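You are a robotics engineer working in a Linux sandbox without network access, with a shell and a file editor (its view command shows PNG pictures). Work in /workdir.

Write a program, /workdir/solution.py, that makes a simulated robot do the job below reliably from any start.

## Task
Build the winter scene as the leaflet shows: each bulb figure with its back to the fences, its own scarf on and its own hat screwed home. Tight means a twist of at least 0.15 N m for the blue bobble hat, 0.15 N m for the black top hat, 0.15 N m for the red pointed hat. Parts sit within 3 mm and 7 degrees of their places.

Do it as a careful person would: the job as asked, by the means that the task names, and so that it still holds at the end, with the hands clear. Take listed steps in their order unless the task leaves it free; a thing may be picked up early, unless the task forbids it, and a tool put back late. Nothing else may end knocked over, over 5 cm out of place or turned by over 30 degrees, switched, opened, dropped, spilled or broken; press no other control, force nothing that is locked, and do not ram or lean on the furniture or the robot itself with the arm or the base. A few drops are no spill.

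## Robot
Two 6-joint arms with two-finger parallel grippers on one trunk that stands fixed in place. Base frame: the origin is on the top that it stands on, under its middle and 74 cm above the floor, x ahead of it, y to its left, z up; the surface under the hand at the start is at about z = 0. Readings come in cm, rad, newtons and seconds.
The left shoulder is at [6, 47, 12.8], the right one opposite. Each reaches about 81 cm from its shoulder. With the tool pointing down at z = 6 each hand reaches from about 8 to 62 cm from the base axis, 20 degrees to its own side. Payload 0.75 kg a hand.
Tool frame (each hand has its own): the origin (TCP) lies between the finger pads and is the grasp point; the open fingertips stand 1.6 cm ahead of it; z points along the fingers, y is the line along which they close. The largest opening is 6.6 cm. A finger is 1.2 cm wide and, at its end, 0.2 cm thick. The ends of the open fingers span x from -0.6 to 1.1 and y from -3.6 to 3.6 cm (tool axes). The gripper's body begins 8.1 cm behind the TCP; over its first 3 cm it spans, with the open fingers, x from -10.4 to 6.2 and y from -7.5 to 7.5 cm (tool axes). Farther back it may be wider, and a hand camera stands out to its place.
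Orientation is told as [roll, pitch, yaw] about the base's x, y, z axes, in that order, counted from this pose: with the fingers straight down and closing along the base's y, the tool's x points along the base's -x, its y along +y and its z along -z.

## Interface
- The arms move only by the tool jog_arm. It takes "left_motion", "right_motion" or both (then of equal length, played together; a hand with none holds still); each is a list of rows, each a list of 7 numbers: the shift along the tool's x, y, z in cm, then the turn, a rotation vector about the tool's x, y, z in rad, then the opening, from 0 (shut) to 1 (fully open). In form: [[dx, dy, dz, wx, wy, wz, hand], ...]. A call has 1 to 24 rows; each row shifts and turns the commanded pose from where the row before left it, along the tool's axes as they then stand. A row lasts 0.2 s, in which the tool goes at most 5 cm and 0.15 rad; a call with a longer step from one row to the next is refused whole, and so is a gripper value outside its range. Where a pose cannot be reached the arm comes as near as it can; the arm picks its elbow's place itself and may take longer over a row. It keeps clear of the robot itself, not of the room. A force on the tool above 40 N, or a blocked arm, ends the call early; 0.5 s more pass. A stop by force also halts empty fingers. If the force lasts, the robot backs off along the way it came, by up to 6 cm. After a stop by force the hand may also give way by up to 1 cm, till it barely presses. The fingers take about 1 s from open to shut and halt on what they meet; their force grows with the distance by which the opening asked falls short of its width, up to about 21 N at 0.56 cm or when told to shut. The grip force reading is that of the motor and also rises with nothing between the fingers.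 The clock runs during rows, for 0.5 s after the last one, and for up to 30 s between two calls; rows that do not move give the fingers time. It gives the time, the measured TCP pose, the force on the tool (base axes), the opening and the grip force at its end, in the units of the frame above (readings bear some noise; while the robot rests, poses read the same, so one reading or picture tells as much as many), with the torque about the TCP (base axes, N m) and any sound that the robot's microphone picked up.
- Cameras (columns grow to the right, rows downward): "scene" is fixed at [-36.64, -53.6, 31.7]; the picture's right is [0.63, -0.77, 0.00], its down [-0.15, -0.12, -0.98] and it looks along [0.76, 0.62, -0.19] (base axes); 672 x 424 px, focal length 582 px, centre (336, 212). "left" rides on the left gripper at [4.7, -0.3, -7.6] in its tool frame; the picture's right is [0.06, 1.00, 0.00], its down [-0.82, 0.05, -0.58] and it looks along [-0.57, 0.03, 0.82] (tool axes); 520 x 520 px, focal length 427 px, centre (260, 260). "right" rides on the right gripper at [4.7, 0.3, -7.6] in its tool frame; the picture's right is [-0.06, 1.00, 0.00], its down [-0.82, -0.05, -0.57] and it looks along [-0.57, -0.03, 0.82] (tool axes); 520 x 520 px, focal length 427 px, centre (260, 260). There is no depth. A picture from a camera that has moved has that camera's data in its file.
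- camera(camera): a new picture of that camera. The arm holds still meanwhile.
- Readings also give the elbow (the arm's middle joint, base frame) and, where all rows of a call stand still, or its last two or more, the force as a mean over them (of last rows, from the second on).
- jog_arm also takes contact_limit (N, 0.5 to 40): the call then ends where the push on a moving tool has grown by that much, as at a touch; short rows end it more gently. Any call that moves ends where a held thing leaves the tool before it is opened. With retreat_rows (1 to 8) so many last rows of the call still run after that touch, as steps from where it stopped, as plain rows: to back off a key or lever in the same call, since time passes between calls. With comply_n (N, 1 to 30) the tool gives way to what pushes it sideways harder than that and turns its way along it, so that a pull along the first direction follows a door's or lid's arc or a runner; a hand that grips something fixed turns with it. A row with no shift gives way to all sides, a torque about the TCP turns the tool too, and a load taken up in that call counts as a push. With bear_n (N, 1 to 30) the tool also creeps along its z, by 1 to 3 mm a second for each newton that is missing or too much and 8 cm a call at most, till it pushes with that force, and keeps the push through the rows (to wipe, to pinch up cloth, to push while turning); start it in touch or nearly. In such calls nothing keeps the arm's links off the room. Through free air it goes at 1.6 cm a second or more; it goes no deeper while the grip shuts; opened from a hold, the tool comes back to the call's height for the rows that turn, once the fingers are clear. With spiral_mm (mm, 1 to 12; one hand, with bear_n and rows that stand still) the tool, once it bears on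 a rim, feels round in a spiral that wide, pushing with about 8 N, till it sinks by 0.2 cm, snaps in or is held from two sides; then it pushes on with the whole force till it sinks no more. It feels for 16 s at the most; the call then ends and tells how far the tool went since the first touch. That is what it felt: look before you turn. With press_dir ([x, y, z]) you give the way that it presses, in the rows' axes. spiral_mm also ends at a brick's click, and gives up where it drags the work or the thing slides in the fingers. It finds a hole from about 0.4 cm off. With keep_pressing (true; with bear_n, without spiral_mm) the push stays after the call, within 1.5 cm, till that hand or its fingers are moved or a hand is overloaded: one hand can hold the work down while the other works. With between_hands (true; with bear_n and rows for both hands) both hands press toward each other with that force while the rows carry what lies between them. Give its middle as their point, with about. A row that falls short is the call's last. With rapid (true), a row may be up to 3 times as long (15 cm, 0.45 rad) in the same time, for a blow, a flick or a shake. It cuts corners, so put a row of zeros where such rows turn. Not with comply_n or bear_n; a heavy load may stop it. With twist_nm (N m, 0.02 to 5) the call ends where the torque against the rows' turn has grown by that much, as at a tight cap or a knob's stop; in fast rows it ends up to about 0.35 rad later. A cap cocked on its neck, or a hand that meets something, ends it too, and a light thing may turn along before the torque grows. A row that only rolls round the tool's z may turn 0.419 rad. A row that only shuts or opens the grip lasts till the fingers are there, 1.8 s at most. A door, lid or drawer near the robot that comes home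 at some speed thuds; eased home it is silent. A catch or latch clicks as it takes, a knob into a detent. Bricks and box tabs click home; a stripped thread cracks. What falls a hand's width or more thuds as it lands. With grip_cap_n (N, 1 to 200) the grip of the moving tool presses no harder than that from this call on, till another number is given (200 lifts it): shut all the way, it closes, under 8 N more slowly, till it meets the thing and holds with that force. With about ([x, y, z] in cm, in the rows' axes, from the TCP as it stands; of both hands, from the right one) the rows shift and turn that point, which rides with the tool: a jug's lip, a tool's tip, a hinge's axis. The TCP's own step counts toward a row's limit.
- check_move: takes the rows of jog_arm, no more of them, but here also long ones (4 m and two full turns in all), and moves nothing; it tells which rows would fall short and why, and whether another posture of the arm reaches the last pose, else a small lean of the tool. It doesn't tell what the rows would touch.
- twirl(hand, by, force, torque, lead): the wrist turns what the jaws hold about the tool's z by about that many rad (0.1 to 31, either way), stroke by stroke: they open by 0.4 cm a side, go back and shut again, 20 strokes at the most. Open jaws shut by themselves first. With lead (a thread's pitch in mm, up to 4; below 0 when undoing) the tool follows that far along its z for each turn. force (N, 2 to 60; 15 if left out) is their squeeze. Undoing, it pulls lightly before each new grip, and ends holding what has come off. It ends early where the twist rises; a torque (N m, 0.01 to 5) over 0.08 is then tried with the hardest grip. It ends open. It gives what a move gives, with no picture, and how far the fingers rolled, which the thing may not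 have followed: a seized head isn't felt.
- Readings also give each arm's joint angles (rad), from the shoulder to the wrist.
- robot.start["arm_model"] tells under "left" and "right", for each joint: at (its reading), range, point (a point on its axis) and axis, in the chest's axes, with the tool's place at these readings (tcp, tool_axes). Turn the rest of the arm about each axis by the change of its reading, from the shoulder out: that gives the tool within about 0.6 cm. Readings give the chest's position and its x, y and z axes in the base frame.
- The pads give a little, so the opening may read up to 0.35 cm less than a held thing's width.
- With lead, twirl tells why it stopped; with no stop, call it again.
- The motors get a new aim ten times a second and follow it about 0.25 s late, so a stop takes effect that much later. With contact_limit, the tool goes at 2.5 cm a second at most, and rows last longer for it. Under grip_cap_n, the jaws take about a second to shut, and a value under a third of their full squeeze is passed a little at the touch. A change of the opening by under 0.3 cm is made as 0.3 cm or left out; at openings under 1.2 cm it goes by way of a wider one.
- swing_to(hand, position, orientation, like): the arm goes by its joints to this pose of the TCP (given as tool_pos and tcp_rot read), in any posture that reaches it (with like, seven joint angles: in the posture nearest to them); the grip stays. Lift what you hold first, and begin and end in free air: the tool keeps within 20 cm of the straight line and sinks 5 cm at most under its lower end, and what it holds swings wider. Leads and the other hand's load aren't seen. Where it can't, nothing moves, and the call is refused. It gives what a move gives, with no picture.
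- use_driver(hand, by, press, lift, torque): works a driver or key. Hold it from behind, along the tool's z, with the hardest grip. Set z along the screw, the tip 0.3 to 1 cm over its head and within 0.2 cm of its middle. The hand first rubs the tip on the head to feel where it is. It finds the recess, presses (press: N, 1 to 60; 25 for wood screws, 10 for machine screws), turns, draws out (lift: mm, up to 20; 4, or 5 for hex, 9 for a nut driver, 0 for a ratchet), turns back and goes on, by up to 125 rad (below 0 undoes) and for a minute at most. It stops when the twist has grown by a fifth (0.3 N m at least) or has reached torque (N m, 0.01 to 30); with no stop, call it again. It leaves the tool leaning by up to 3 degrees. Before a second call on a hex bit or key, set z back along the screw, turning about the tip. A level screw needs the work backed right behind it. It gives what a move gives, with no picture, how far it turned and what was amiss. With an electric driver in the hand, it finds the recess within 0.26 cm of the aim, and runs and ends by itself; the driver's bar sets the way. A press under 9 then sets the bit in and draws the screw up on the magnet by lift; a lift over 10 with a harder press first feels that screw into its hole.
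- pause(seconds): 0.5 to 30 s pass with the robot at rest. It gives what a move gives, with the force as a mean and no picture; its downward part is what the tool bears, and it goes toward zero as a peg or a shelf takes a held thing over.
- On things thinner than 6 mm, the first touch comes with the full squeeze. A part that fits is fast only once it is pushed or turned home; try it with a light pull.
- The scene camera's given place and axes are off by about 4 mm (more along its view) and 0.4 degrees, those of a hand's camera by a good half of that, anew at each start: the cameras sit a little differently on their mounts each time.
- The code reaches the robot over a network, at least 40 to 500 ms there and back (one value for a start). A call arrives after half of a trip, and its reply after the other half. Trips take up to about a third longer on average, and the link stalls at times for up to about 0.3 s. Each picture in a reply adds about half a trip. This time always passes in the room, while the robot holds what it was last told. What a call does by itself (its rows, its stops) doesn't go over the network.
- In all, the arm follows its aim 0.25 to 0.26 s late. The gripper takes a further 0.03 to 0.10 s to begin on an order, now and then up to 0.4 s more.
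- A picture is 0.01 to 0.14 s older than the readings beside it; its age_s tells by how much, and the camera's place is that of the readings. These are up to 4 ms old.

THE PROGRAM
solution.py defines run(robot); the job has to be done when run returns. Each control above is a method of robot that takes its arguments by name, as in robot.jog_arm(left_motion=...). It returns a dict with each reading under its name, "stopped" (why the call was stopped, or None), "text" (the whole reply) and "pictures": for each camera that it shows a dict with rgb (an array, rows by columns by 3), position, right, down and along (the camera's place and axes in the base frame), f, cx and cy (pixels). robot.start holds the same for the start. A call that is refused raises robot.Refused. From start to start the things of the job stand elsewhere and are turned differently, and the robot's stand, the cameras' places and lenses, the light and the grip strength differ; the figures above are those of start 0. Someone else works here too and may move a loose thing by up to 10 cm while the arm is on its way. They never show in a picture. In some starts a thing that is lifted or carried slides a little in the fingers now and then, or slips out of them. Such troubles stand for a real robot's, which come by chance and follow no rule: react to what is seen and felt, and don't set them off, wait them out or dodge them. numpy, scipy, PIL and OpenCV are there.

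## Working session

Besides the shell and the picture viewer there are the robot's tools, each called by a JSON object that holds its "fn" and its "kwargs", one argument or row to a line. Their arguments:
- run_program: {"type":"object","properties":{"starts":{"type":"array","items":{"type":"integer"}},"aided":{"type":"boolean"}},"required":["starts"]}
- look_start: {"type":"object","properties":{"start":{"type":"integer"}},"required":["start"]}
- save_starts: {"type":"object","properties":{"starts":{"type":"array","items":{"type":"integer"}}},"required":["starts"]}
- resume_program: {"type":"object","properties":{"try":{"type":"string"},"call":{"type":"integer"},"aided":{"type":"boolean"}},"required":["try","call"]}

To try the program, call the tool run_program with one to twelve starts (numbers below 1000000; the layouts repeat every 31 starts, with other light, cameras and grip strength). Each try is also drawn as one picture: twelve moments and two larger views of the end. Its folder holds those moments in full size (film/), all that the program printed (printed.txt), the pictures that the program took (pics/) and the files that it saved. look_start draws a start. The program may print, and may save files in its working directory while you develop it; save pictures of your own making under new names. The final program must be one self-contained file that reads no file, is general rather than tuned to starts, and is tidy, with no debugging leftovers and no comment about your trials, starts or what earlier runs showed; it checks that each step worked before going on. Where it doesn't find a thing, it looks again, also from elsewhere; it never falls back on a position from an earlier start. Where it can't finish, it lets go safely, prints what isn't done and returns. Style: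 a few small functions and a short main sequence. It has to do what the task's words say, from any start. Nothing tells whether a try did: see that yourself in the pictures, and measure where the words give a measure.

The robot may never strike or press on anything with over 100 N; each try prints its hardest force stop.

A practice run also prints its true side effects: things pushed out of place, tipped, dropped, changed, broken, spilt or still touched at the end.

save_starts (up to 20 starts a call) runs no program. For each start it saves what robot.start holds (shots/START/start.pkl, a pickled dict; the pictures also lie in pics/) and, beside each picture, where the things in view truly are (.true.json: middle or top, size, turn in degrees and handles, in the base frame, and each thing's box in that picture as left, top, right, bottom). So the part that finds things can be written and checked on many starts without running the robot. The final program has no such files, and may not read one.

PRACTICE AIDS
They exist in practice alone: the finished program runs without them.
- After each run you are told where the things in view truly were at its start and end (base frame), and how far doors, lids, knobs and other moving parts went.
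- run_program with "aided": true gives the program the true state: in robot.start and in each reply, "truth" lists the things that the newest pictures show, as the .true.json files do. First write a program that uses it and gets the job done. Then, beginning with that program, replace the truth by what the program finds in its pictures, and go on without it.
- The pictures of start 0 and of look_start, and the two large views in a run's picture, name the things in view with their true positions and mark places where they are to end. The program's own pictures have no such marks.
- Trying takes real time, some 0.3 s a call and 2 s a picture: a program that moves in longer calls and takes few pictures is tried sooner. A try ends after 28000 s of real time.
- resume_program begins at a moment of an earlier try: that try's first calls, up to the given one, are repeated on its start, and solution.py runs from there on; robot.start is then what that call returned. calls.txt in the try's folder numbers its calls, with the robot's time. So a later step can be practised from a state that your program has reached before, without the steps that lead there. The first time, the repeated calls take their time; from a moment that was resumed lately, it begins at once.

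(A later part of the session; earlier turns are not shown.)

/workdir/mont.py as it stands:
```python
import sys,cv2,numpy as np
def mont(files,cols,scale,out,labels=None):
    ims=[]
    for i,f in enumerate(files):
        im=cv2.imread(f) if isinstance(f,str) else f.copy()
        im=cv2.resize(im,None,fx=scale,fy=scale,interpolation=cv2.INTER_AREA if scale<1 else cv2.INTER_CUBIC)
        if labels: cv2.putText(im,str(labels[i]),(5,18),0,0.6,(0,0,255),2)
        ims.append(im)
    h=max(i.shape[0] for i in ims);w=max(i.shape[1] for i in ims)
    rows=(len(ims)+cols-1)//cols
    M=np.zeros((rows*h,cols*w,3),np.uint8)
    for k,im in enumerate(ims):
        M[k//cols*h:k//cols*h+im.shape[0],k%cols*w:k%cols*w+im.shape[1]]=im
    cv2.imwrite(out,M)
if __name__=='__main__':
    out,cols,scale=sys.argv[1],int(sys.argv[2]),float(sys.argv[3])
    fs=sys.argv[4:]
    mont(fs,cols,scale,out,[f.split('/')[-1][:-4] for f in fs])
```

```bash
cd /workdir; cat src/j_plan.py; cat old/src1/j_hands.py
```

```text
# ---------------------------------------------------------------- planning

LIFT = 2.6  # how far a thing is lifted straight up from where it rests
MEETINGS = np.array([pose(R, (x, 0, 29)) for x in (27, 35) for R in Rotation.random(900, random_state=0).as_matrix()])


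@dataclass
class Move:
    """One hand takes a thing and brings it somewhere."""
    arm: Arm
    grip: np.ndarray  # the thing's pose in the tool's frame
    start: np.ndarray
    end: np.ndarray
    last: bool = False


def grip_at(pinch, azimuth=0.0, pitch=0.0):
    """A thing's pose in the tool's frame when it is pinched at this point, across its axis."""
    return inv(pose(hand_axes(azimuth, pitch), pinch[:3]) @ shift(z=-PAD))


def grips_of(thing):
    """The grips in which the shut fingers touch the thing only where they pinch it, and a cost for each."""
    grips, costs = [], []
    for (rank, pinch), pitch in itertools.product(enumerate(thing.pinches), np.arange(-130, 131, 10) * DEG):
        fingers = hand_pieces(inv(grip_at(pinch, 0, pitch)), pinch[3] + 0.4)
        if gap_between(fingers, [(thing.shape, np.eye(4))], 1) > 0:
            for turn in ANY_TURN if thing.shape.marks else (0,):
                grips.append(grip_at(pinch, turn * DEG, pitch))
                costs.append(abs(pitch) + 0.3 * rank)
    return np.array(grips), np.array(costs)


def rise_for(thing):
    """How far above its place a thing is held before it goes in."""
    return thing.depth + (1.8 if thing.snug else 1.0)


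class Holds:
    """The ways for an arm to hold a thing, in each of some grips, at any of some poses.

    For each it has three postures: at the pose, risen above it, and with the fingers drawn off.
    """

    def __init__(self, arm, thing, poses, grips, rise, obstacles, ease=1.0):
        self.arm, self.thing, self.poses, self.grips, self.obstacles, self.ease = arm, thing, poses, grips, obstacles, ease
        T = np.array(poses)[:, None] @ np.linalg.inv(grips)
        spans = [carry(grip, thing.shape.points) for grip in grips]
        back = np.array([shift(z=span[np.abs(span[:, 0]) < 2, 2].min(initial=0) - 2.4) for span in spans])
        leaning = arm.chain.solve(np.array([T @ back @ pose(rot_y(lean)) for lean in (0, 0.2, -0.2)]))
        first_easy = np.minimum(arm.chain.slack(leaning), 0.1).argmax(0)
        off = np.take_along_axis(leaning, first_easy[None, ..., None], 0)[0]
        self.postures = np.stack([arm.chain.solve(T), arm.chain.solve(shift(z=rise) @ T), off], -2)
        slack = arm.chain.slack(self.postures).min(-1)
        strains = 0.6 * np.arccos(np.clip(-T[..., 2, 2], -1, 1)) ** 2 + 4 * np.maximum(0.4 - slack, 0) ** 2
        easy = (slack > 0.025 + 0.035 * ease) & (np.ptp(self.postures, axis=-2).max(-1) < 0.9)
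        self.strains, self.known = np.where(easy, strains, np.inf), {}

    def crowding(self, p, g, also=()):
        """A cost for how near the open hand comes to other things; infinite if it would touch."""
        at, _, off = self.postures[p, g]
        cost, obstacles = 0, [*self.obstacles, *also]
        for q in (at, (at + off) / 2, off):
            hand, *fingers, upper, fore = self.arm.pieces(q, self.thing.jaws_for(self.grips[g]))[:5]
            tips = gap_between(fingers, obstacles, min(1.2, lowest(fingers) + 0.1))
            body = gap_between([hand, upper, fore], obstacles, min(3.0, lowest([hand])))
            if tips < 0.25 * self.ease - 0.1 or body < 0.5 * self.ease + 0.15:
                return np.inf
            cost = max(cost, (1.2 - tips) ** 2 + 0.2 * (3 - body) ** 2)
        return cost

    def best(self, g=0):
        """For a grip: the least cost, and the index of the pose that has it."""
        if g not in self.known:
            self.known[g] = (np.inf, 0)
            for p in np.argsort(self.strains[:, g]):
                if not self.strains[p, g] < self.known[g][0] - 0.05:
                    break
                self.known[g] = min(self.known[g], (self.strains[p, g] + self.crowding(p, g), p))
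        return self.known[g]

    def pose_for(self, g):
        return self.poses[self.best(g)[1]]


class Planner:
    """Finds ways to bring a thing to its place, where needed by way of the table or from hand to hand."""

    def __init__(self, scene, thing, ease=1.0):
        self.scene, self.thing, self.ease, self.obstacles = scene, thing, ease, scene.room + scene.pieces([thing])
        self.grips, self.costs = grips_of(thing)
        self.lying, start = lean(thing.pose) > 45 * DEG, thing.pose
        if self.lying and thing.shape is not FENCE:  # a round thing's roll is counted from the top
            start = start @ pose(rot_z(np.arctan2(start[2, 1], start[2, 0])))
        self.takes, self.puts = self.holds(thing.alike(start), LIFT), self.holds(thing.places(), rise_for(thing))

    def holds(self, poses, rise):
        return [Holds(arm, self.thing, poses, self.grips, rise, self.obstacles, self.ease) for arm in self.scene.arms]

    def move(self, takes, puts, limit):
        """The cheapest move of one hand that costs less than the limit, or None."""
        best = None
        for take, put in zip(takes, puts):
            least = self.costs + take.strains.min(0) + put.strains.min(0)
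            for g in np.argsort(least):
                if not least[g] < limit - 0.1:
                    break
                cost = self.costs[g] + take.best(g)[0]
                if cost < limit and cost + put.best(g)[0] < limit:
                    limit = cost + put.best(g)[0]
                    best = Move(take.arm, self.grips[g], take.pose_for(g), put.pose_for(g), puts is self.puts)
        return best

    def direct(self, limit):
        face_unknown = self.thing.shape.marks and self.lying
        move = None if face_unknown else self.move(self.takes, self.puts, limit)
        return move and [move]

    def spots(self, count=6):
        """Free points on the table, well apart, that one arm or both reach with ease."""
        radius = length(self.thing.shape.half[:2]) + 1
        free = self.scene.ground.free_spots(radius)
        free = free[np.min([shape.distance(carry(inv(T), free + UP)) for shape, T in self.obstacles], 0) > radius]
        far = np.array([np.abs(length((free - arm.chain.shoulder)[:, :2]) - 42) for arm in self.scene.arms])
        costs = np.array([far.min(0) + 0.15 * length(free - self.thing.middle), far.max(0)]) + np.maximum(18 - free[:, 0], 0)
        for k in range(2 * count if len(free) else 0):
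            spot = free[costs[k % 2].argmin()]
            costs += 100 * (length(free - spot) < 6)
            yield spot

    def rests(self, lying):
        """Ways to set the thing down on the table, each a list of poses that are equally good for what follows."""
        for spot in self.spots():
            for way in range(0, 360, 60) if lying else ():
                yield [shift(*spot) @ T for T in resting(self.thing.shape, self.thing.tilts[-1:], (way,), (90, 270))]
            if self.thing.stands and not lying:
                yield [pose(rot_z(turn * DEG), spot) for turn in ANY_TURN]

    def by_table(self, limit, lying=False):
        """A move that sets the thing down where it can be taken anew."""
        for ends in self.rests(lying) if self.lying or not lying else ():
            move = self.move(self.takes, self.holds(ends, LIFT), limit)
            if move and self.move(self.holds(self.thing.alike(move.end), LIFT), self.puts, limit):
                return [move]
        return None

    def meeting(self, giver, first, second):
        """A pose in the air at which the thing can go from this arm's grip to the other's, as each of them has it."""
        thing, taker = self.thing, self.scene.other(giver)
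        for grip in thing.alike(second)[::1 + len(thing.fits) // 10]:
            if gap_between(*(hand_pieces(inv(g), thing.jaws_for(g)) for g in (first, grip)), 0.9) < 0.9:
                continue
            give, take = (Holds(arm, thing, MEETINGS, [g], 0, self.obstacles) for arm, g in ((giver, first), (taker, grip)))
            strains = (give.strains + take.strains)[:, 0]
            for p in np.argsort(strains)[:6]:
                if strains[p] + sum(a.crowding(p, 0, b.arm.pieces(b.postures[p, 0, 0], 2)[:5])
                                    for a, b in ((give, take), (take, give))) < 6:
                    return MEETINGS[p], MEETINGS[p] @ inv(grip) @ second
        return None

    def by_hand(self, limit):
        """Two moves, between which the thing goes from one hand to the other."""
        count, options = len(self.grips), []
        for take, put in () if self.thing.stands else zip(self.takes, self.puts[::-1]):
            takes, puts = ([holds.best(g)[0] for g in range(count)] for holds in (take, put))
            options += [(takes[g] + puts[h] + self.costs[h], take, put, g, h) for g in range(count) for h in range(count)]
        for cost, take, put, g, h in sorted((option for option in options if option[0] < limit), key=lambda option: option[0]):
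            meeting = self.meeting(take.arm, self.grips[g], self.grips[h])
            if meeting:
                return [Move(take.arm, self.grips[g], take.pose_for(g), meeting[0]),
                        Move(put.arm, self.grips[h], meeting[1], put.pose_for(h), True)]
        return None


def plan_moves(scene, thing):
    """The next moves on the thing's way to its place."""
    for ease, limit in ((1, 5), (0.2, 7.5)):
        planner = Planner(scene, thing, ease)
        moves = (planner.direct(limit - 1.3) or planner.by_table(limit - 1.3) or planner.direct(limit) or planner.by_table(limit)
                 or planner.by_hand(limit + 2) or planner.by_table(limit, lying=True))
        if moves:
            return moves
    raise Trouble(f"there is no way to bring the {thing.name} to its place")


def plaque_slack(scene, T):
    """With the plaque at this pose: how easily the hats and fences are reached from straight above."""
    spots = [carry(T, (*pocket, 13.3)) for pocket in PLAQUE.POCKETS] + [carry(T, (x, 5, z)) for x in (-4.7, 4.7) for z in (7, 10)]
    slacks = []
    for arm in scene.arms:
        tools = [pose(hand_axes(np.arctan2(*(spot - arm.chain.shoulder)[1::-1])), spot) for spot in spots]
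        slacks.append(arm.chain.slack(arm.chain.solve(np.array(tools))))
    return np.max(slacks, 0).min()


def better_plaque_pose(scene, first):
    """A free pose near the plaque's first one at which the arms reach it well, or None if it lies well enough."""
    def cost(T):
        step = step_between(scene.plaque.pose, T)
        return 0.004 * length(step[3:]) + 0.06 * length(step[:3]) - min(plaque_slack(scene, T), 0.12)

    if plaque_slack(scene, scene.plaque.pose) > 0.085:
        return None
    others = scene.room + scene.pieces([scene.plaque, *(thing for thing in scene.things if thing.placed)])
    steps = [(x, y, turn) for x, y, turn in grid(np.arange(-4, 4.1, 0.5), np.arange(-4, 4.1, 0.5), (-18, -9, 0, 9, 18))
             if np.hypot(x, y) < 4.05]
    for T in sorted((first @ pose(rot_z(turn * DEG), (x, y, 0)) for x, y, turn in steps), key=cost):
        if cost(T) > cost(scene.plaque.pose) - 0.01:
            break
        way = step_between(scene.plaque.pose, T)
        gaps = [gap_between([(PLAQUE, nudged(scene.plaque.pose, share * way))], others, 1) for share in (0, 0.5, 1)]
        if min(gaps[1:]) >= min(gaps[0], 0.9):
            return T
    return None


# ---------------------------------------------------------------- taking and placing

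PAD = 0.8  # how far ahead of the TCP the fingers pinch


def grip_for(thing, azimuth, pitch):
    """The thing's pose in the tool's frame when it is pinched across its axis."""
    return inv(shift(z=thing.pinch) @ pose(hand_axes(azimuth, pitch)) @ shift(z=-PAD))


def jaws_for(thing):
    return min(thing.width + 1.8, OPENING)


def backed_off(thing, T, grip):
    """The tool's pose from which open fingers come straight onto the thing, or to which they leave it."""
    points = carry(grip, thing.shape.points)
    return T @ shift(z=points[np.abs(points[:, 0]) < 1.6, 2].min() - 2.4)


def postures_at(arm, thing, place, grip):
    """The arm's postures that hold the thing at the place and over it, and that are backed off; None if out of reach."""
    T = place @ inv(grip)
    postures = []
    for S in (T, shift(z=thing.depth + (1.0 if thing.depth > 3 else 1.8)) @ T, backed_off(thing, T, grip)):
        postures.append(arm.reach(S))
        if postures[-1] is None or np.abs(postures[-1] - postures[0]).max() > 0.9:
            return None
    return postures


def strain(arm, postures):
    """A cost for a leaning hand and for joints near their ends."""
    tilt = np.pi - lean(arm.chain.tool(postures[0]))
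    return 0.6 * tilt ** 2 + 4 * max(0.4 - min(map(arm.chain.slack, postures)), 0) ** 2


def crowding(arm, thing, postures, obstacles):
    """A cost for how near the open hand comes to other things; infinite if it would touch."""
    at, _, off = postures
    cost = 0
    for q in (at, (at + off) / 2, off):
        hand, *fingers, upper, fore = arm.pieces(q, jaws_for(thing))[:5]
        tips = gap_between(fingers, obstacles, min(1.2, lowest(fingers)))
        body = gap_between([hand, upper, fore], obstacles, min(3.0, lowest([hand])))
        if tips < 0.15 or body < 0.8:
            return np.inf
        cost = max(cost, (1.2 - tips) ** 2 + 0.2 * (3 - body) ** 2)
    return cost


def handy_places(scene, arm, thing, grip, places, count=1):
    """The cheapest of the places at which the arm can hold the thing in this grip, as (cost, place)."""
    options = [(place, postures_at(arm, thing, place, grip)) for place in places]
    options = sorted(((strain(arm, qs), k) for k, (_, qs) in enumerate(options) if qs), key=lambda option: option[0]), options
    obstacles, found = scene.room + scene.pieces([thing]), []
    for cost, k in options[0]:
        if len(found) >= count and cost > found[count - 1][0] - 0.05:
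            break
        cost += crowding(arm, thing, options[1][k][1], obstacles)
        if cost < np.inf:
            found = sorted(found + [(cost, options[1][k][0])], key=lambda entry: entry[0])
    return found[:count]


def grips_of(thing):
    """Grips in which the shut fingers touch the thing only where they pinch it, the straightest first."""
    azimuths = (0, 180) if thing.shape is FENCE else range(0, 360, 15)
    for pitch in sorted(range(-90, 91, 10), key=abs):
        fingers = hand_pieces(inv(grip_for(thing, 0, pitch * DEG)), thing.width + 0.3)
        if gap_between(fingers, [(thing.shape, np.eye(4))], 1) > 0:
            yield from ((pitch * DEG, grip_for(thing, azimuth * DEG, pitch * DEG)) for azimuth in azimuths)


def plan_move(scene, thing, start, places, arms, stiffness=1.0):
    """The cheapest way to take the thing from the start to one of the places, as (cost, arm, grip, place), or None."""
    best, setting = (np.inf,), {}
    for (pitch, grip), arm in itertools.product(grips_of(thing), arms):
        cost = stiffness * abs(pitch)
        taking = cost < best[0] - 0.1 and handy_places(scene, arm, thing, grip, [start])
        if taking and cost + taking[0][0] < best[0] - 0.1:
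            put = handy_places(scene, arm, thing, grip, places)
            if put and cost + taking[0][0] + put[0][0] < best[0]:
                best = (cost + taking[0][0] + put[0][0], arm, grip, put[0][1])
    return best if best[0] < np.inf else None


def glide(arm, T, pace=1.0, **options):
    """Moves the tool in a straight line."""
    return arm.follow(straight(arm.chain, arm.tool, T, pace), 1.5 * pace, **options)


def go_to(scene, arm, T):
    """Takes the tool to a pose by free air, moving the other arm out of the way where that is needed."""
    goal = arm.reach(T)
    if goal is None:
        raise Trouble(f"the {arm.side} arm does not reach")
    if gap_between(arm.pieces(goal), scene.other(arm).pieces(), 4) < 4 or not travel(scene, arm, goal):
        park(scene, scene.other(arm))
        if not travel(scene, arm, goal):
            raise Trouble(f"the {arm.side} arm finds no way")


def take(scene, arm, thing, grip):
    """Picks the thing up and lifts it clear."""
    T = thing.pose @ inv(grip)
    before = backed_off(thing, T, grip)
    arm.set_opening(jaws_for(thing))
    go_to(scene, arm, shift(z=0.5) @ before if arm.reach(shift(z=0.5) @ before) is not None else before)
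    for k in (0.6, 0.3):
        part_way = nudged(T, k * step_between(T, before))
        glide(arm, part_way, 0.7, still=1)
        arm.learn()
    glide(arm, T, 0.7, still=1)
    arm.set_opening(0)
    arm.load, arm.grip = thing, inv(arm.tool) @ thing.pose
    glide(arm, shift(z=2.6) @ arm.tool, 0.6)


def watch(scene, holder, points, without, count=2):
    """Pictures of the points, from different sides, by the camera of the other arm."""
    observer, views = scene.other(holder), []
    observer.set_opening(OPENING)
    for _ in range(count):
        view = look(scene, observer, points, (19, 24, 30, 38), 28 * DEG, views, without)
        views += [view] if view else []
    return views


def refit(thing, guess, views, others, turn=0.1, move=0.4):
    """The thing's fit near a guess that may be off by about this much."""
    masked = [(view, view.unexplained(view.robot[1:3])) for view in views]
    poses = np.array([guess])
    for size in (1, 0.7, 0.5, 0.3):
        poses, _ = climb(thing.shape, poses, masked, size * np.array([turn, turn, turn / 2, move, move, move]) / 1.5, 60, 100)
    fits = [fit_outline(thing.shape, guess, views, doubt(2 * turn, 2 * move), others, (9, 7, 5, 4, 3, 2), start)
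            for start in (guess, poses[0])]
    fit = max(fits, key=lambda fit: fit.count)
    fit.pose = fit_outline(thing.shape, fit.pose, views, doubt(0.15, 0.3, 0.004), others, (4, 3, 2, 2),
                           focus=carry(fit.pose, thing.tips)).pose
    return fit


def lined_up(base, views, others, focus):
    """Finds where the plaque or a figure now stands, and returns the views corrected so that each has it just there."""
    upright = doubt(0.02, 0.3, 0.0005, 0.01) if base.shape is PLAQUE else doubt(0.01, 0.15, 0.004, 0.02)
    base.pose = fit_outline(base.shape, base.pose, views, upright, others, (9, 7, 5, 3, 3)).pose
    fits = [fit_outline(base.shape, base.pose, [view], doubt(0.25 * DEG, 0.1), others, (5, 3, 2, 2), focus=focus)
            for view in views]
    return [view.moved(base.pose @ inv(fit.pose)) for view, fit in zip(views, fits)]


def sight_load(scene, arm, base):
    """Measures how the held thing lies in the fingers, as seen against the base that it is to go into or onto."""
    thing, T = arm.load, arm.tool @ arm.grip
    points = np.r_[carry(T, thing.shape.points[::len(thing.shape.points) // 12]), [T[:3, 3] - UP] * 6]
    views = watch(scene, arm, points, [thing, base]) + [scene.picture(arm)]
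    others = scene.pieces([scene.plaque, base])
    views = lined_up(base, views, others + [(thing.shape, T)], carry(T, thing.tips) - UP)
    views = [view.moved(arm.tool @ inv(view.tools[arm])) for view in views]
    fit = refit(thing, arm.tool @ arm.grip, views, others + [(base.shape, base.pose)] * (base is not scene.plaque))
    arm.grip = inv(arm.tool) @ fit.pose
    return fit, views


def line_up(arm, goal, within):
    """Lowers the held thing through the air, over and over, until it comes to rest this near the goal.

    Sticky joints land a little differently each time; after a steady descent they go on straight.
    """
    outward = unit((goal[:3, 3] - arm.chain.shoulder) * [1, 1, 0])
    sideways, stick = np.cross(UP, outward), FRICTION_LAG[0] * length(goal[:3, 3] - arm.chain.shoulder)
    for attempt in range(14):
        here = arm.tool @ arm.grip
        miss, turn = goal[:3, 3] - here[:3, 3], rot_vector(goal[:3, :3] @ here[:3, :3].T)
        askew = length(turn * [1, 1, 1.6]) > 0.9 * DEG + within / 10
        if attempt and length(miss * [1, 1, 0.35]) < within * (1 + attempt / 12) and not askew:
            return
        if askew:
            turned = pose(rot(turn) @ arm.aim[:3, :3], arm.aim[:3, 3] + np.cross(turn, arm.tool[:3, 3] - here[:3, 3]) + UP)
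            arm.jog(arm.steps_through([arm.motors.solve(turned)], 1))
        swing = not attempt or askew or abs(miss @ sideways) > 0.6 * within
        miss = miss * (1 if attempt < 2 else 0.7) - (0 if swing else (miss @ sideways) * sideways) - askew * UP
        rows = zip((1.2, 1.5, 1.5, 1.5, 1.25, 1, 0.75, 0.5, 0.25, 0), (0, -2, -2, -0.5, 1, 1, 0, 0, 0, 0))
        arm.slide([miss + up * UP + swing * side * stick * sideways for up, side in rows])


def sink(arm, depth, slack=0.3):
    """Lowers the tool in small steps; returns whether it went down this far without being held up."""
    top = arm.tool[2, 3]
    for asked in itertools.count(0.2, 0.2):
        arm.slide([-0.1 * UP, -0.2 * UP])
        gone = top - arm.tool[2, 3]
        if gone > depth or asked - gone > slack:
            return gone > depth
```

```bash
cd /workdir; cat exp/m.py; echo -------; cat exp/m1.py; echo -------; cat dev.py; echo ------; cat exp/q1.py
```

```text
import pickle,sys,os,time
KEY={'purple scarf':'purple','bobble hat':'bobble','pointed hat':'pointed','first tree':'tree','second tree':'tree','first fence':'fence','second fence':'fence','first board':'figure b','second board':'hat board'}
LOG=[];TRUTH={};CAM=[None]
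def strip(r):return {k:v for k,v in r.items() if k not in('truth','text','pictures')}
_pic=Scene.picture
def _picture(s,a):
    r=s.link.robot.camera(camera=a.side);CAM[0]=r;a.picture=lambda:View(a,r['pictures'][a.side]);v=_pic(s,a)
    pic=dict(r['pictures'][a.side]);pic['rgb']=cv2.imencode('.png',pic['rgb'])[1]
    LOG.append(dict(tag=getattr(s,'tag',''),side=a.side,pic=pic,truth=r.get('truth'),read=strip(s.link.reply),other=strip(s.link.reply)));v.n=len(LOG)-1
    for t in r.get('truth') or []:TRUTH.setdefault(t['name'],{})[tuple(np.round(np.array(t['centre'])/3))]=t
    return v
Scene.picture=_picture
def tr(w):
    return [(t['centre'],t['yaw'],t['tilt']) for t in CAM[0].get('truth') or [] if w in t['name']]
def setup(robot):
    sys.stdout=open('out.txt','w',buffering=1);np.set_printoptions(precision=2,suppress=True,linewidth=170)
    sc=Scene(robot);L,R=sc.arms;pickle.dump(dict(robot.start),open('start.pkl','wb'));key=os.getcwd().split('_start')[-1]
    f=f'/workdir/cal/m{key}.pkl';park(sc,R)
    if os.path.exists(f):c=pickle.load(open(f,'rb'))
    else:
        plaque=None;S=[];c={};sc.tag='cal'
        for a in(L,R):
            seen=[]
            for k in range(8):
                v=look(sc,a,[32,5,0] if plaque is None else plaque[:3,3],(32,38) if plaque is not None else (38,),(65,50,75)[k%3]*DEG,seen)
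                if v is None:continue
                seen.append(v);fit=sight_plaque(v,plaque)
                if fit:
                    S.append((v,inv(v.pose)@fit.pose,fit.information));plaque,each=calibrate(sc.arms,S,fit.pose if plaque is None else plaque)
            c[a.side+'_col']=table_colour(seen,plaque);park(sc,a)
        c.update({a.side:a.errors for a in sc.arms});c['plaque']=plaque
        for t in robot.start['truth']:TRUTH.setdefault(t['name'],{})[tuple(np.round(np.array(t['centre'])/3))]=t
        c['truth']=[t for d in TRUTH.values() for t in d.values()];pickle.dump(c,open(f,'wb'))
    pickle.dump(c,open('cal.pkl','wb'))
    for a in sc.arms:a.assume(c[a.side]);a.table_colour=c[a.side+'_col']
    sc.plaque.pose=c['plaque'];t=[t for t in c['truth'] if 'plaque' in t['name']][0];sc.G=c['plaque']@inv(pose(rot_z(t['yaw']*DEG),[*t['centre'][:2],0]))
    left=list(c['truth']);sc.things['first board'].shape=FIGURE_BOARD;sc.things['second board'].shape=HAT_BOARD
    for th in sc.things.values():
        t=[t for t in left if KEY.get(th.name,th.name) in t['name']]
        if not t:print('no truth',th.name);continue
        t=t[0];left.remove(t);th.tilt=t['tilt'];th.pose=sc.G@pose(rot_z(t['yaw']*DEG),t['centre'])@shift(*-th.shape.middle)
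    sc.room=sc.room[:2];print('G',sc.G[:2,3],heading(sc.G)/DEG)
    return sc
def done():pickle.dump(LOG,open('log.pkl','wb'))
def rel(A,B):
    d=inv(A)@B;return 'd%s tilt %.1f yaw %.1f'%(d[:3,3],lean(d)/DEG,heading(d)/DEG)
def measure(sc,arm,th,also=()):
    T=arm.tool@arm.grip;pts=np.r_[carry(T,th.shape.points[::len(th.shape.points)//12]),[T[:3,3]]*4]
    V=watch(sc,arm,pts,[th]);oth=sc.screens(sc.other(arm),[th,sc.plaque,*also])
    f=refit(th,T,V,oth);p=refit_plaque(sc,V,oth+[(th.shape,f.pose)])
    print(' views',[(v.n,(v.eye-T[:3,3]).round(0)) for v in V],'fit',f.count,round(f.support,2),rel(T,f.pose),'sd',np.sqrt(np.diag(np.linalg.inv(f.information+doubt(1,1))))*[57,57,57,10,10,10])
    print(' plaque',p.count,round(p.support,2),rel(sc.plaque.pose,p.pose),tr('plaque'),tr(th.name.split()[-1]))
    arm.grip=inv(arm.tool)@f.pose;sc.plaque.pose=p.pose
    return V
def let_go(sc,arm,th):
    th.pose=arm.tool@arm.grip;g=arm.grip;arm.set_opening(jaws_for(th));arm.load=None
    glide(arm,backed_off(th,arm.tool,g),.8)
-------
DIAG=0;SPIRAL=0
_slide=Arm.slide
def slide(s,o,**k):
    r=_slide(s,o,**k)
    if s.load and getattr(s,'ref',None) is not None:
        d=inv(s.ref)@s.tool@s.grip;print('    ' +('shot' if len(o)>4 else 'sink'),10*d[:3,3],'%.1f %.1f'%(lean(d)/DEG,heading(d)/DEG),s.read('force')[2])
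    return r
Arm.slide=slide
def show(sc,name):
    sc.picture(sc.last);print('  truth',tr(name),tr('plaque'))
def insert(sc,name,spots,turns,z=1.8,within=.045,press=.4,base=None,off=0):
    th=sc.things[name];t0=time.process_time();sc.tag=name;base=sc.things[base] if base else sc.plaque
    if th.tilt>30:print(name,'lies');return
    goals=lambda:[base.pose@pose(rot_z(a*DEG),(*s,z)) for s in spots for a in turns]
    plan=plan_move(sc,th,th.pose,[g@shift(z=-th.depth) for g in goals()],sc.arms)
    if plan is None:print(name,'no plan');return
    cost,arm,grip,goal=plan;print(name,arm.side,round(cost,2),'pitch %.0f'%(180-lean(grip)/DEG),'%.1fs'%(time.process_time()-t0));on=inv(base.pose)@goal@shift(z=th.depth)
    arm.ref=None;sc.last=sc.other(arm);take(sc,arm,th,grip);print(' grip',arm.width,rel(inv(grip),inv(arm.grip)))
    if abs(arm.width-th.width)>.5:arm.load=None;th.pose=None;arm.set_opening(6.6);print(' LOST');return
    G=lambda z:base.pose@on@shift(z=z);T=lambda z:G(z)@inv(arm.grip);now=lambda:inv(G(0))@arm.tool@arm.grip
    ring='scarf' in name
    go_to(sc,arm,T(1 if ring else 1.8));glide(arm,T(.7 if ring else 1),.4,still=1);arm.learn()
    for rnd in range(4):
        g0=arm.tool@arm.grip;p0=base.pose
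        f,V=sight_load(sc,arm,base);arm.ref=G(0)
        print(' views',[(v.n,(v.eye-g0[:3,3]).round(0)) for v in V],'fit',f.count,round(f.support,2),rel(g0,f.pose),'| base',rel(p0,base.pose))
        try:
            tt=min(tr(name.split()[-1]),key=lambda t:length(carry(sc.G,t[0])-f.pose[:3,3]));tp=tr(base.name)[0];Pt=pose(rot_z(tp[1]*DEG),tp[0])@shift(*-base.shape.middle)
            print('  truth err',10*(carry(inv(base.pose)@f.pose,th.shape.middle)-carry(inv(Pt),tt[0])),'yaw %.1f'%wrap((heading(f.pose)-heading(base.pose))/DEG-tt[1]+tp[1],180),'tilt',tt[2],round(lean(f.pose)/DEG,1))
        except Exception as e:print('  no truth')
        if ring:
            for z in(.3,-1,-2.5):glide(arm,T(z),.5,still=1);arm.learn();print('  ring',10*now()[:3,3],arm.read('force'))
            break
        line_up(arm,G(.3)@shift(off*.7,off*.7),within)
        if SPIRAL:
            sink(arm,now()[2,3]+.3,.2)
            if now()[2,3]>-.3:
                t=sc.link.reply['time_s'];r=sc.link.call('jog_arm',**{arm.side+'_motion':[[0]*7]*2},bear_n=10,spiral_mm=3,press_dir=list(map(float,-arm.tool[2,:3])));print('  SPIRAL %.1fs'%(r['time_s']-t),r['stopped'],r['text'].split('\n')[-3:],10*now()[:3,3],rel(G(0),arm.tool@arm.grip));arm.forget_aim();show(sc,name.split()[-1])
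            if now()[2,3]<-.3:break
        elif sink(arm,now()[2,3]+.3,.45):break
        arm.slide([UP*k for k in(.5,1,1.5,2,2,2,1.6,1.3)])
    left=now()[2,3]+th.depth+press;arm.slide([-UP*left*k for k in np.linspace(0,1,2+int(abs(left)/.3))[1:]]);print(' home',10*now()[:3,3],arm.read('force'),arm.width)
    arm.ref=None;th.pose=G(-th.depth)
    arm.relax()
    let_go(sc,arm,th);th.pose=G(-th.depth);show(sc,name.split()[-1])
    print(' goal',carry(inv(sc.G)@th.pose,th.shape.middle),'%.1fs'%(time.process_time()-t0))
def run(robot):
    sc=setup(robot);B=('penguin','snowman','elf')
    try:
        for k,n in enumerate(B):insert(sc,n,[PLAQUE.POCKETS[k]],(0,))
        for k,n in enumerate(('yellow','red','purple')):insert(sc,n+' scarf',[(0,0)],range(0,360,20),11.5,.15,.3,B[k])
        for k,n in enumerate(('bobble','top')):insert(sc,n+' hat',[(0,0)],range(0,360,20),11.5,.07,.5,B[k])
        global SPIRAL;SPIRAL=1
        insert(sc,'first fence',[(-4.7,5)],(0,180),off=.2);insert(sc,'second fence',[(4.7,5)],(0,180),off=.1)
        insert(sc,'first tree',[(-12.5,4)],range(0,360,20),off=.2);insert(sc,'second tree',[(12.5,4)],range(0,360,20),off=.25)
    finally:done()
-------
import glob,pickle,sys,time,json,os
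import numpy as np
src=''.join(open(f).read() for f in sorted(glob.glob('/workdir/src/[a-y]_*.py')))
open('/tmp/_sol.py','w').write(src)
exec(compile(src,'/tmp/_sol.py','exec'))
from mont import mont
np.set_printoptions(precision=2,suppress=True,linewidth=170)
class Fake:
    def __init__(s,start): s.start=start
def arms_for(start):
    r=Fake(start);return {s:Arm(Link(r),s) for s in('left','right')}
def view_of(A,l):
    a=A[l['side']];a.link.reply=l['read'];p=dict(l['pic'])
    if p['rgb'].ndim<3:p['rgb']=cv2.imdecode(p['rgb'],1)
    v=View(a,p);o=other(A,l);v.tools={a:a.tool,o:o.tool};v.robot=o.pieces()+a.pieces()[3:5]+[(ARM_BASE,shift(6,y)) for y in(47,-47)];return v
def draw(view,pieces,scale=1,im=None,col=(0,255,0),hide=True):
    if im is None: im=cv2.resize(view.rgb[:,:,::-1],None,fx=scale,fy=scale,interpolation=cv2.INTER_CUBIC)
    for shape,T in pieces:
        P,N,_=shape.outline(carry(inv(T),view.eye));W=carry(T,P)
        ok=~hidden(view.eye,W+.12*N@T[:3,:3].T,[(shape,T)]) if hide and shape is not PLAQUE else np.ones(len(W),bool)
        ok&=(W-view.eye)@view.pose[:3,2]>.5
        for u in ((view.pixels(W[ok])+.5)*scale).astype(int):
            if 0<=u[0]<im.shape[1] and 0<=u[1]<im.shape[0]: im[u[1]:u[1]+1+(scale>1),u[0]:u[0]+1+(scale>1)]=col
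    return im
def calib_log(A,log,verbose=True):
    S=[];pl=None
    for l in log:
        v=view_of(A,l);t=time.time();f=sight_plaque(v,pl)
        if f is None:
            if verbose:print('miss')
            continue
        S.append((v,inv(v.pose)@f.pose,f.information));t1=time.time()
        pl,each=calibrate(list(A.values()),S,f.pose if pl is None else pl)
        if verbose:print(l['side'],f.count,round(f.support,2),pl[:2,3],round(heading(pl)/DEG,2),each.max().round(1),round(t1-t,1),round(time.time()-t1,1))
    if verbose:
        for a in A.values():print(a.offsets/DEG,a.mount_error[:3]/DEG,a.mount_error[3:])
    return pl
def load(d,cal=False):
    if not d.startswith('runs') and not os.path.exists(d): d=glob.glob(f'runs/{int(d):03d}_*')[0]
    A=arms_for(pickle.load(open(d+'/start.pkl','rb')));c=pickle.load(open(d+'/cal.pkl','rb'))
    for s in A:A[s].assume(c[s] if len(c[s])>2 else np.r_[c[s][0],c[s][1],np.zeros(5)])
    log=pickle.load(open(d+'/log.pkl','rb'))
    for s in A:
        V=[view_of(A,l) for l in log if l['side']==s and l['tag']=='cal']
        A[s].table_colour=c[s+'_col'] if s+'_col' in c else table_colour(V,c['plaque']) if V else np.array([135,143,143.])
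    return A,[l for l in log if cal or l['tag']!='cal'],c
def other(A,l):
    o=A['left' if l['side']=='right' else 'right'];o.link.reply=l['other'];return o
def ortho(v,T,ru,rv,ppc=50,gam=.6,step=1):
    us=np.arange(ru[0],ru[1],1/ppc);vs=np.arange(rv[1],rv[0],-1/ppc)
    P=np.zeros((len(vs),len(us),3));P[...,0]=us[None];P[...,2]=vs[:,None]
    u=v.pixels(carry(T,P)).astype(np.float32)
    im=cv2.remap(np.clip((v.rgb[:,:,::-1]/255.)**gam*255,0,255).astype(np.uint8),u,None,cv2.INTER_CUBIC)
    for u in np.arange(np.ceil(ru[0]),ru[1],step):
        x=int((u-ru[0])*ppc);im[::4,min(x,im.shape[1]-1)]=(255,0,255);cv2.putText(im,'%g'%u,(x+2,12),0,.4,(0,0,255))
    for u in np.arange(np.ceil(rv[0]),rv[1],step):
        x=int((rv[1]-u)*ppc);im[min(x,im.shape[0]-1),::4]=(255,0,255);cv2.putText(im,'%g'%u,(2,x-2),0,.4,(0,0,255))
    return im
def facing(v,p):
    d=p-v.eye;return pose(rot_z(np.arctan2(d[1],d[0])-np.pi/2),p)
class Kin:
    """kinematic stand-in"""
    def __init__(s,start):
        s.start=start;s.T={};s.r={k:v for k,v in start.items() if k not in('pictures','arm_model')};s.r['stopped']=None;s.r['text']='';s.calls=0;s.rows=0
        f=Fake(start);s.A={k:Arm(Link(f),k) for k in('left','right')}
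        for k,a in s.A.items():s.T[k]=a.read_pose()
    def jog_arm(s,left_motion=None,right_motion=None,**k):
        s.calls+=1
        for side,rows in(('left',left_motion),('right',right_motion)):
            if rows is None:continue
            for r in rows:
                assert length(r[:3])<=5 and(length(r[3:6])<=.15 or (length(r[3:5])<1e-9 and abs(r[5])<=.419)),r
                s.T[side]=nudged(s.T[side],np.r_[r[3:6],r[:3]]);s.r[side+'_grip_width']=r[6]*6.6;s.rows+=1
            s.r[side+'_tool_pos']=s.T[side][:3,3].copy();s.r[side+'_tcp_rot']=Rotation.from_matrix(s.T[side][:3,:3]@FINGERS_DOWN).as_euler('xyz')
        return dict(s.r)
    def camera(s,camera):
        C=s.T[camera]@s.A[camera].mount;p=dict(s.start['pictures'][camera]);p.update(position=C[:3,3],right=C[:3,0],down=C[:3,1],along=C[:3,2])
        return dict(pictures={camera:p},truth=[])

def truth_of(log):
    T={}
    for l in log:
        for t in l['truth'] or []:T[(t['name'],tuple(np.round(t['centre'])))]=t
    return list(T.values())
SH={'penguin':PENGUIN,'snowman':SNOWMAN,'elf':ELF,'tree':TREE,'fence':FENCE,'yellow scarf':scarf('yellow'),'red scarf':scarf('red'),'purple':scarf('purple'),'bobble':BOBBLE_HAT,'top hat':TOP_HAT,'pointed':POINTED_HAT,'figure b':FIGURE_BOARD,'hat board':HAT_BOARD,'leaflet':LEAFLET}
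def true_things(log,c):
    TT=[t for t in truth_of(log) if 'yaw' in t];t=[t for t in TT if 'plaque' in t['name']][0]
    G=c['plaque']@inv(pose(rot_z(t['yaw']*DEG),[*t['centre'][:2],0]));out=[]
    for t in TT:
        for k,sh in SH.items():
            if k in t['name']:out.append((k,sh,G@pose(rot_z(t['yaw']*DEG),t['centre'])@shift(*-sh.middle),t))
    return out
def true_pose(log,i,c,w,sh,TT=None):
    t=[t for t in c['truth'] if 'plaque' in t['name']][0];G=c['plaque']@inv(pose(rot_z(t['yaw']*DEG),[*t['centre'][:2],0]))
    t=min((t for t in log[i]['truth'] if w in t['name']),key=lambda t:length(np.array(t['centre'])-c['plaque'][:3,3]-[0,0,7])+20*(t['tilt']>30))
    return G@pose(rot_z(t['yaw']*DEG),t['centre'])@shift(*-sh.middle)
def crop(v,pieces,p,r=100,z=2,hide=True):
    im=draw(v,pieces,z,hide=hide);u=(v.pixels(np.array(p))+.5)*z
    up=v.pixels(np.array(p)+UP)-v.pixels(np.array(p));M=cv2.getRotationMatrix2D(tuple(map(float,u)),np.arctan2(up[0],-up[1])/DEG,1);M[:,2]+=r*z-u
    return cv2.warpAffine(im,M,(2*r*z,2*r*z),flags=cv2.INTER_NEAREST)

def edges_img(v,shape,T,p,others=(),r=58,z=4,reach=3):
    im=cv2.resize(np.clip((v.rgb[:,:,::-1]/255.)**.6*255,0,255).astype(np.uint8),None,fx=z,fy=z,interpolation=cv2.INTER_CUBIC)
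    P,N,pa=shape.outline(carry(inv(T),v.eye));W=carry(T,P);O=N@T[:3,:3].T
    ok=~(hidden(v.eye,W+.12*O,[] if shape is PLAQUE else[(shape,T)])|hidden(v.eye,W,[*others,*v.robot],.1))
    off,sc,lo,fo=v.find_edges(W[ok],O[ok],pa[ok],reach);u=v.pixels(W[ok]);d=unit((O[ok]@v.pose[:3,:3])[:,:2])
    for a,b,o,f in zip(u,d,off,fo):
        c=tuple(((a+.5)*z).astype(int));cv2.circle(im,c,1,(0,255,0) if f else(0,0,255),-1)
        if f:cv2.line(im,c,tuple(((a+b*o*4+.5)*z).astype(int)),(255,0,255),1)
    u=(v.pixels(np.array(p))+.5)*z;up=v.pixels(np.array(p)+UP)-v.pixels(np.array(p));M=cv2.getRotationMatrix2D(tuple(map(float,u)),np.arctan2(up[0],-up[1])/DEG,1);M[:,2]+=r*z-u
    return cv2.warpAffine(im,M,(2*r*z,2*r*z))
class Sc:pass
def offline_fit(A,log,c,idx,w,sh,guess=None,tips=None,hole=None):
    V=[view_of(A,log[i]) for i in idx];h=V[-1].arm;sc=Sc();sc.plaque=Thing('p',PLAQUE,pose=c['plaque'])
    T=true_pose(log,idx[0],c,w,sh) if guess is None else guess
    V=lined_up(sc,V,[(sh,T)],None if hole is None else carry(c['plaque'],hole));V=[v.moved(V[-1].tools[h]@inv(v.tools[h])) for v in V]
    return V,T,sc.plaque.pose,refit(Thing('x',sh),T,V,[],tips=tips)

def shot_truth(n):
    T=[]
    for g in glob.glob(f'/workdir/shots/{n}/pics/*.true.json'):
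        j=json.load(open(g));T+=j if isinstance(j,list) else j.get('things',j)
    return list({(t['name'],tuple(np.round(t['centre']))):t for t in T}.values())
def key_of(th):return {'purple scarf':'purple','bobble hat':'bobble','pointed hat':'pointed'}.get(th.name,th.name.replace('left ','').replace('right ',''))
def truth_scene(n,seed=0):
    sc=Scene(Fake(pickle.load(open(f'/workdir/shots/{n}/start.pkl','rb'))));T=shot_truth(n);rg=np.random.default_rng(seed+n)
    def get(w,sh):
        t=[t for t in T if w in t['name']]
        if not t:return None
        t=t[0];T.remove(t);R=rot_z(t['yaw']*DEG)
        if t['tilt']>5:
            def bad(R):
                P=[(sh,pose(R,t['centre'])@shift(*-sh.middle))];return abs(gap_between(P,[p for p in sc.pieces() if p[0] is not UNSEEN],lowest(P)))
            R=min((rot_z(rg.uniform(0,7))@rot_x(t['tilt']*DEG)@R for _ in range(12)),key=bad)
        return pose(R,t['centre'])@shift(*-sh.middle)
    sc.plaque.pose=get('plaque',PLAQUE);H=get('hat board',HAT_BOARD);F=get('figure b',FIGURE_BOARD);F=shift(y=60)@H if F is None else F
    sc.furniture=[(FIGURE_BOARD,F),(HAT_BOARD,H),(LEAFLET,pose(rot_z(np.pi/2),(H[0,3]+25.5,H[1,3]+30,0)))]
    for th in sc.things:th.pose=get(key_of(th),th.shape)
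    g=sc.ground=Ground.__new__(Ground);bare=np.ones(g.SIZE,np.float32);bare[:3]=0;bare[:,:20]=0;bare[:,-14:]=0;bare[62:]=0
    for sh,P in sc.furniture+[(PLAQUE,sc.plaque.pose)]:g.wipe(bare,P,sh.half[:2]+.5)
    for y in(-47,47):cv2.circle(bare,(y+58,0),12,0,-1)
    g.room=cv2.distanceTransform(bare.astype(np.uint8),cv2.DIST_L2,0)
    return sc
------
from dev import *
for n in eval(sys.argv[1]):
    A,log,c=load(f'data/{n}',cal=True);V=[view_of(A,l) for l in log];sc=Scene(Fake(pickle.load(open(f'data/{n}/start.pkl','rb'))));sc.plaque.pose=c['plaque'];t0=time.time()
    TT=true_things(log,c);sc.ground=Ground(V);sc.furniture=sc.ground.furniture(V,c['plaque']);out=[]
    for (sh,T),k in zip(sc.furniture,('figure b','hat board','leaflet')):
        t=[t for t in TT if t[0]==k]
        out.append('%s %s %.0f'%(k[0],(carry(T,sh.middle)-t[0][3]['centre'])[:2].round(1),wrap(heading(T)/DEG-t[0][3]['yaw'],180 if k=='leaflet' else 360)) if t else k[0]+'?')
    print(n,len(V),*out,'%.0fs'%(time.time()-t0));out=[]
    by={t.name:t for t in sc.things}
    for name in('yellow scarf','red scarf','purple scarf','bobble hat','pointed hat','left tree','right tree','elf','snowman','penguin','top hat','left fence','right fence'):
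        th=by[name];f=find(th,V,sc.pieces(),sc.furniture['scarf' in name or 'hat' in name][1][:3,3],18);again=f.merit<(.55 if 'fence' in name else .8);f=max(f,find(th,V,sc.pieces()),key=lambda f:f.merit) if again else f;th.pose=f.pose;t=min((t for t in TT if t[0]==key_of(th)),key=lambda t:length(th.middle-carry(t[2],th.shape.middle)),default=None)
        e=length(th.middle-carry(t[2],th.shape.middle)) if t else -1
        s='%s %.2f e%.1f'%(name[:3]+name[-5:][:0],f.merit,e)+'*'*int(again)
        if t and abs(lean(f.pose)/DEG-t[3]['tilt'])>4:s+=' TILT %.0f/%d'%(lean(f.pose)/DEG,t[3]['tilt'])
        if t and len(th.turns)>1 and t[3]['tilt']<5 and (f.face_seen or 'fence' in name):s+=' y%.0f'%wrap((heading(f.pose)-heading(t[2]))/DEG,360 if th.shape.marks else 180)
        out.append(s)
    print('   ',' | '.join(out),'%.0fs'%(time.time()-t0),flush=True);del V
```

```bash
cd /workdir; for f in exp/m4.py exp/m3.py; do echo "--- $f"; cat $f; done; cat old/src1/i_scene.py | head -150; cat mont.py; ls runs | tail -12; ls cal data
```

```text
--- exp/m4.py
def screw(sc,name,base,**kw):
    th=sc.things[name];base=sc.things[base];best=None
    for a in sc.arms:
        for az in range(0,360,20):
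            g=grip_for(th,az*DEG,0);qs=postures_at(a,th,th.pose,g)
            if qs:
                c=strain(a,qs)+.1*abs(qs[0][5])
                if best is None or c<best[0]:best=(c,a,g)
    c,arm,grip=best;sc.last=sc.other(arm);park(sc,sc.last);arm.ref=None
    T=th.pose@inv(grip);before=backed_off(th,T,grip);arm.set_opening(jaws_for(th));go_to(sc,arm,before)
    for k in(.6,.3):glide(arm,nudged(T,k*step_between(T,before)),.7,still=1);arm.learn()
    glide(arm,T,.7,still=1);print('at',rel(T,arm.tool),arm.q)
    V=watch(sc,arm,[th.middle],[th,base],1);print(tr('hat'),tr('bulb'))
    for k in range(6):
        t=sc.link.reply['time_s'];r=sc.link.call('twirl',hand=arm.side,**kw);print('%.0fs'%(r['time_s']-t),r['text'].split('\n')[-3:],r['stopped'],arm.width,rel(T,arm.tool),arm.q,arm.read('ft_torque'),r.get('sound'),[k for k in r if 'left' not in k and 'right' not in k] if k==0 else '');sc.picture(sc.last);print('  ',tr('hat'),tr('bulb'),tr('plaque'))
        if r['stopped']:
            kw['stops']=kw.get('stops',0)+1
            if kw.pop('stops') and k and 0:break
    arm.forget_aim();arm.set_opening(jaws_for(th));glide(arm,backed_off(th,arm.tool,grip),.8)
def run(robot):
    sc=setup(robot);B=('penguin','snowman','elf')
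    try:
        insert(sc,'snowman',[PLAQUE.POCKETS[1]],(0,));insert(sc,'elf',[PLAQUE.POCKETS[2]],(0,))
        insert(sc,'red scarf',[(0,0)],range(0,360,20),11.5,.15,.3,'snowman')
        insert(sc,'top hat',[(0,0)],range(0,360,20),11.5,.07,.3,'snowman')
        screw(sc,'top hat','snowman',by=3.2,force=15,torque=.2,lead=3)
        insert(sc,'bobble hat',[(0,0)],range(0,360,20),11.5,.07,.3,'elf')
        screw(sc,'bobble hat','elf',by=6.4,force=15,torque=.3,lead=3)
    finally:done()
--- exp/m3.py

DIAG=1
def run(robot):
    sc=setup(robot)
    try:
        for k,n in enumerate(('penguin','snowman')):insert(sc,n,[PLAQUE.POCKETS[k]],(0,))
    finally:done()


WALLS = Shape(box((-30, 90), (67, 70), (0, 70)), box((76, 80), 70, (0, 70)), spacing=20)
UNSEEN = Shape(box((15, 70), 70, (0, 13)), box((52, 80), 70, (0, 30)), spacing=20)


class Scene:
    """What is known of the arms and of the things on the table."""

    def __init__(self, robot):
        self.link = Link(robot)
        self.arms = [Arm(self.link, side) for side in ("left", "right")]
        self.things, self.plaque = things_of_the_job(), Thing("plaque", PLAQUE)
        self.room = [(shape, np.eye(4)) for shape in (TRUNK, WALLS, UNSEEN)]

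    def other(self, arm):
        return self.arms[arm is self.arms[0]]

    def pieces(self, without=()):
        """The shapes and poses of what stands on the table."""
        left_out = [*without, *(arm.load for arm in self.arms)]
        return [(t.shape, t.pose) for t in (self.plaque, *self.things.values()) if t.pose is not None and t not in left_out]

    def obstacles(self, arm, without=()):
        return self.room + self.pieces(without) + self.other(arm).pieces()

    def screens(self, arm, without=()):
        """What may hide things from this arm's camera."""
        mate = self.other(arm)
        return self.pieces(without) + mate.pieces()[:5 if mate.load in without else None]

    def picture(self, arm):
        view = arm.picture()
        bases = [(ARM_BASE, shift(*a.chain.shoulder[:2])) for a in self.arms]
        view.robot = self.other(arm).pieces()[:5] + arm.pieces()[3:5] + bases
        view.tools = {a: a.tool for a in self.arms}
        return view
import sys,cv2,numpy as np
def mont(files,cols,scale,out,labels=None):
    ims=[]
    for i,f in enumerate(files):
        im=cv2.imread(f) if isinstance(f,str) else f.copy()
        im=cv2.resize(im,None,fx=scale,fy=scale,interpolation=cv2.INTER_AREA if scale<1 else cv2.INTER_CUBIC)
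        if labels: cv2.putText(im,str(labels[i]),(5,18),0,0.6,(0,0,255),2)
        ims.append(im)
    h=max(i.shape[0] for i in ims);w=max(i.shape[1] for i in ims)
    rows=(len(ims)+cols-1)//cols
    M=np.zeros((rows*h,cols*w,3),np.uint8)
    for k,im in enumerate(ims):
        M[k//cols*h:k//cols*h+im.shape[0],k%cols*w:k%cols*w+im.shape[1]]=im
    cv2.imwrite(out,M)
if __name__=='__main__':
    out,cols,scale=sys.argv[1],int(sys.argv[2]),float(sys.argv[3])
    fs=sys.argv[4:]
    mont(fs,cols,scale,out,[f.split('/')[-1][:-4] for f in fs])
023_start1
024_start1
025_start1
025_start3
026_start1
027_start1
028_start1
029_start1
029_start3
030_start1
031_start3
032_start3
cal:
m1.pkl
m3.pkl

data:
0
1
12
14
15
16
2
3
4
5
6
7
8
```

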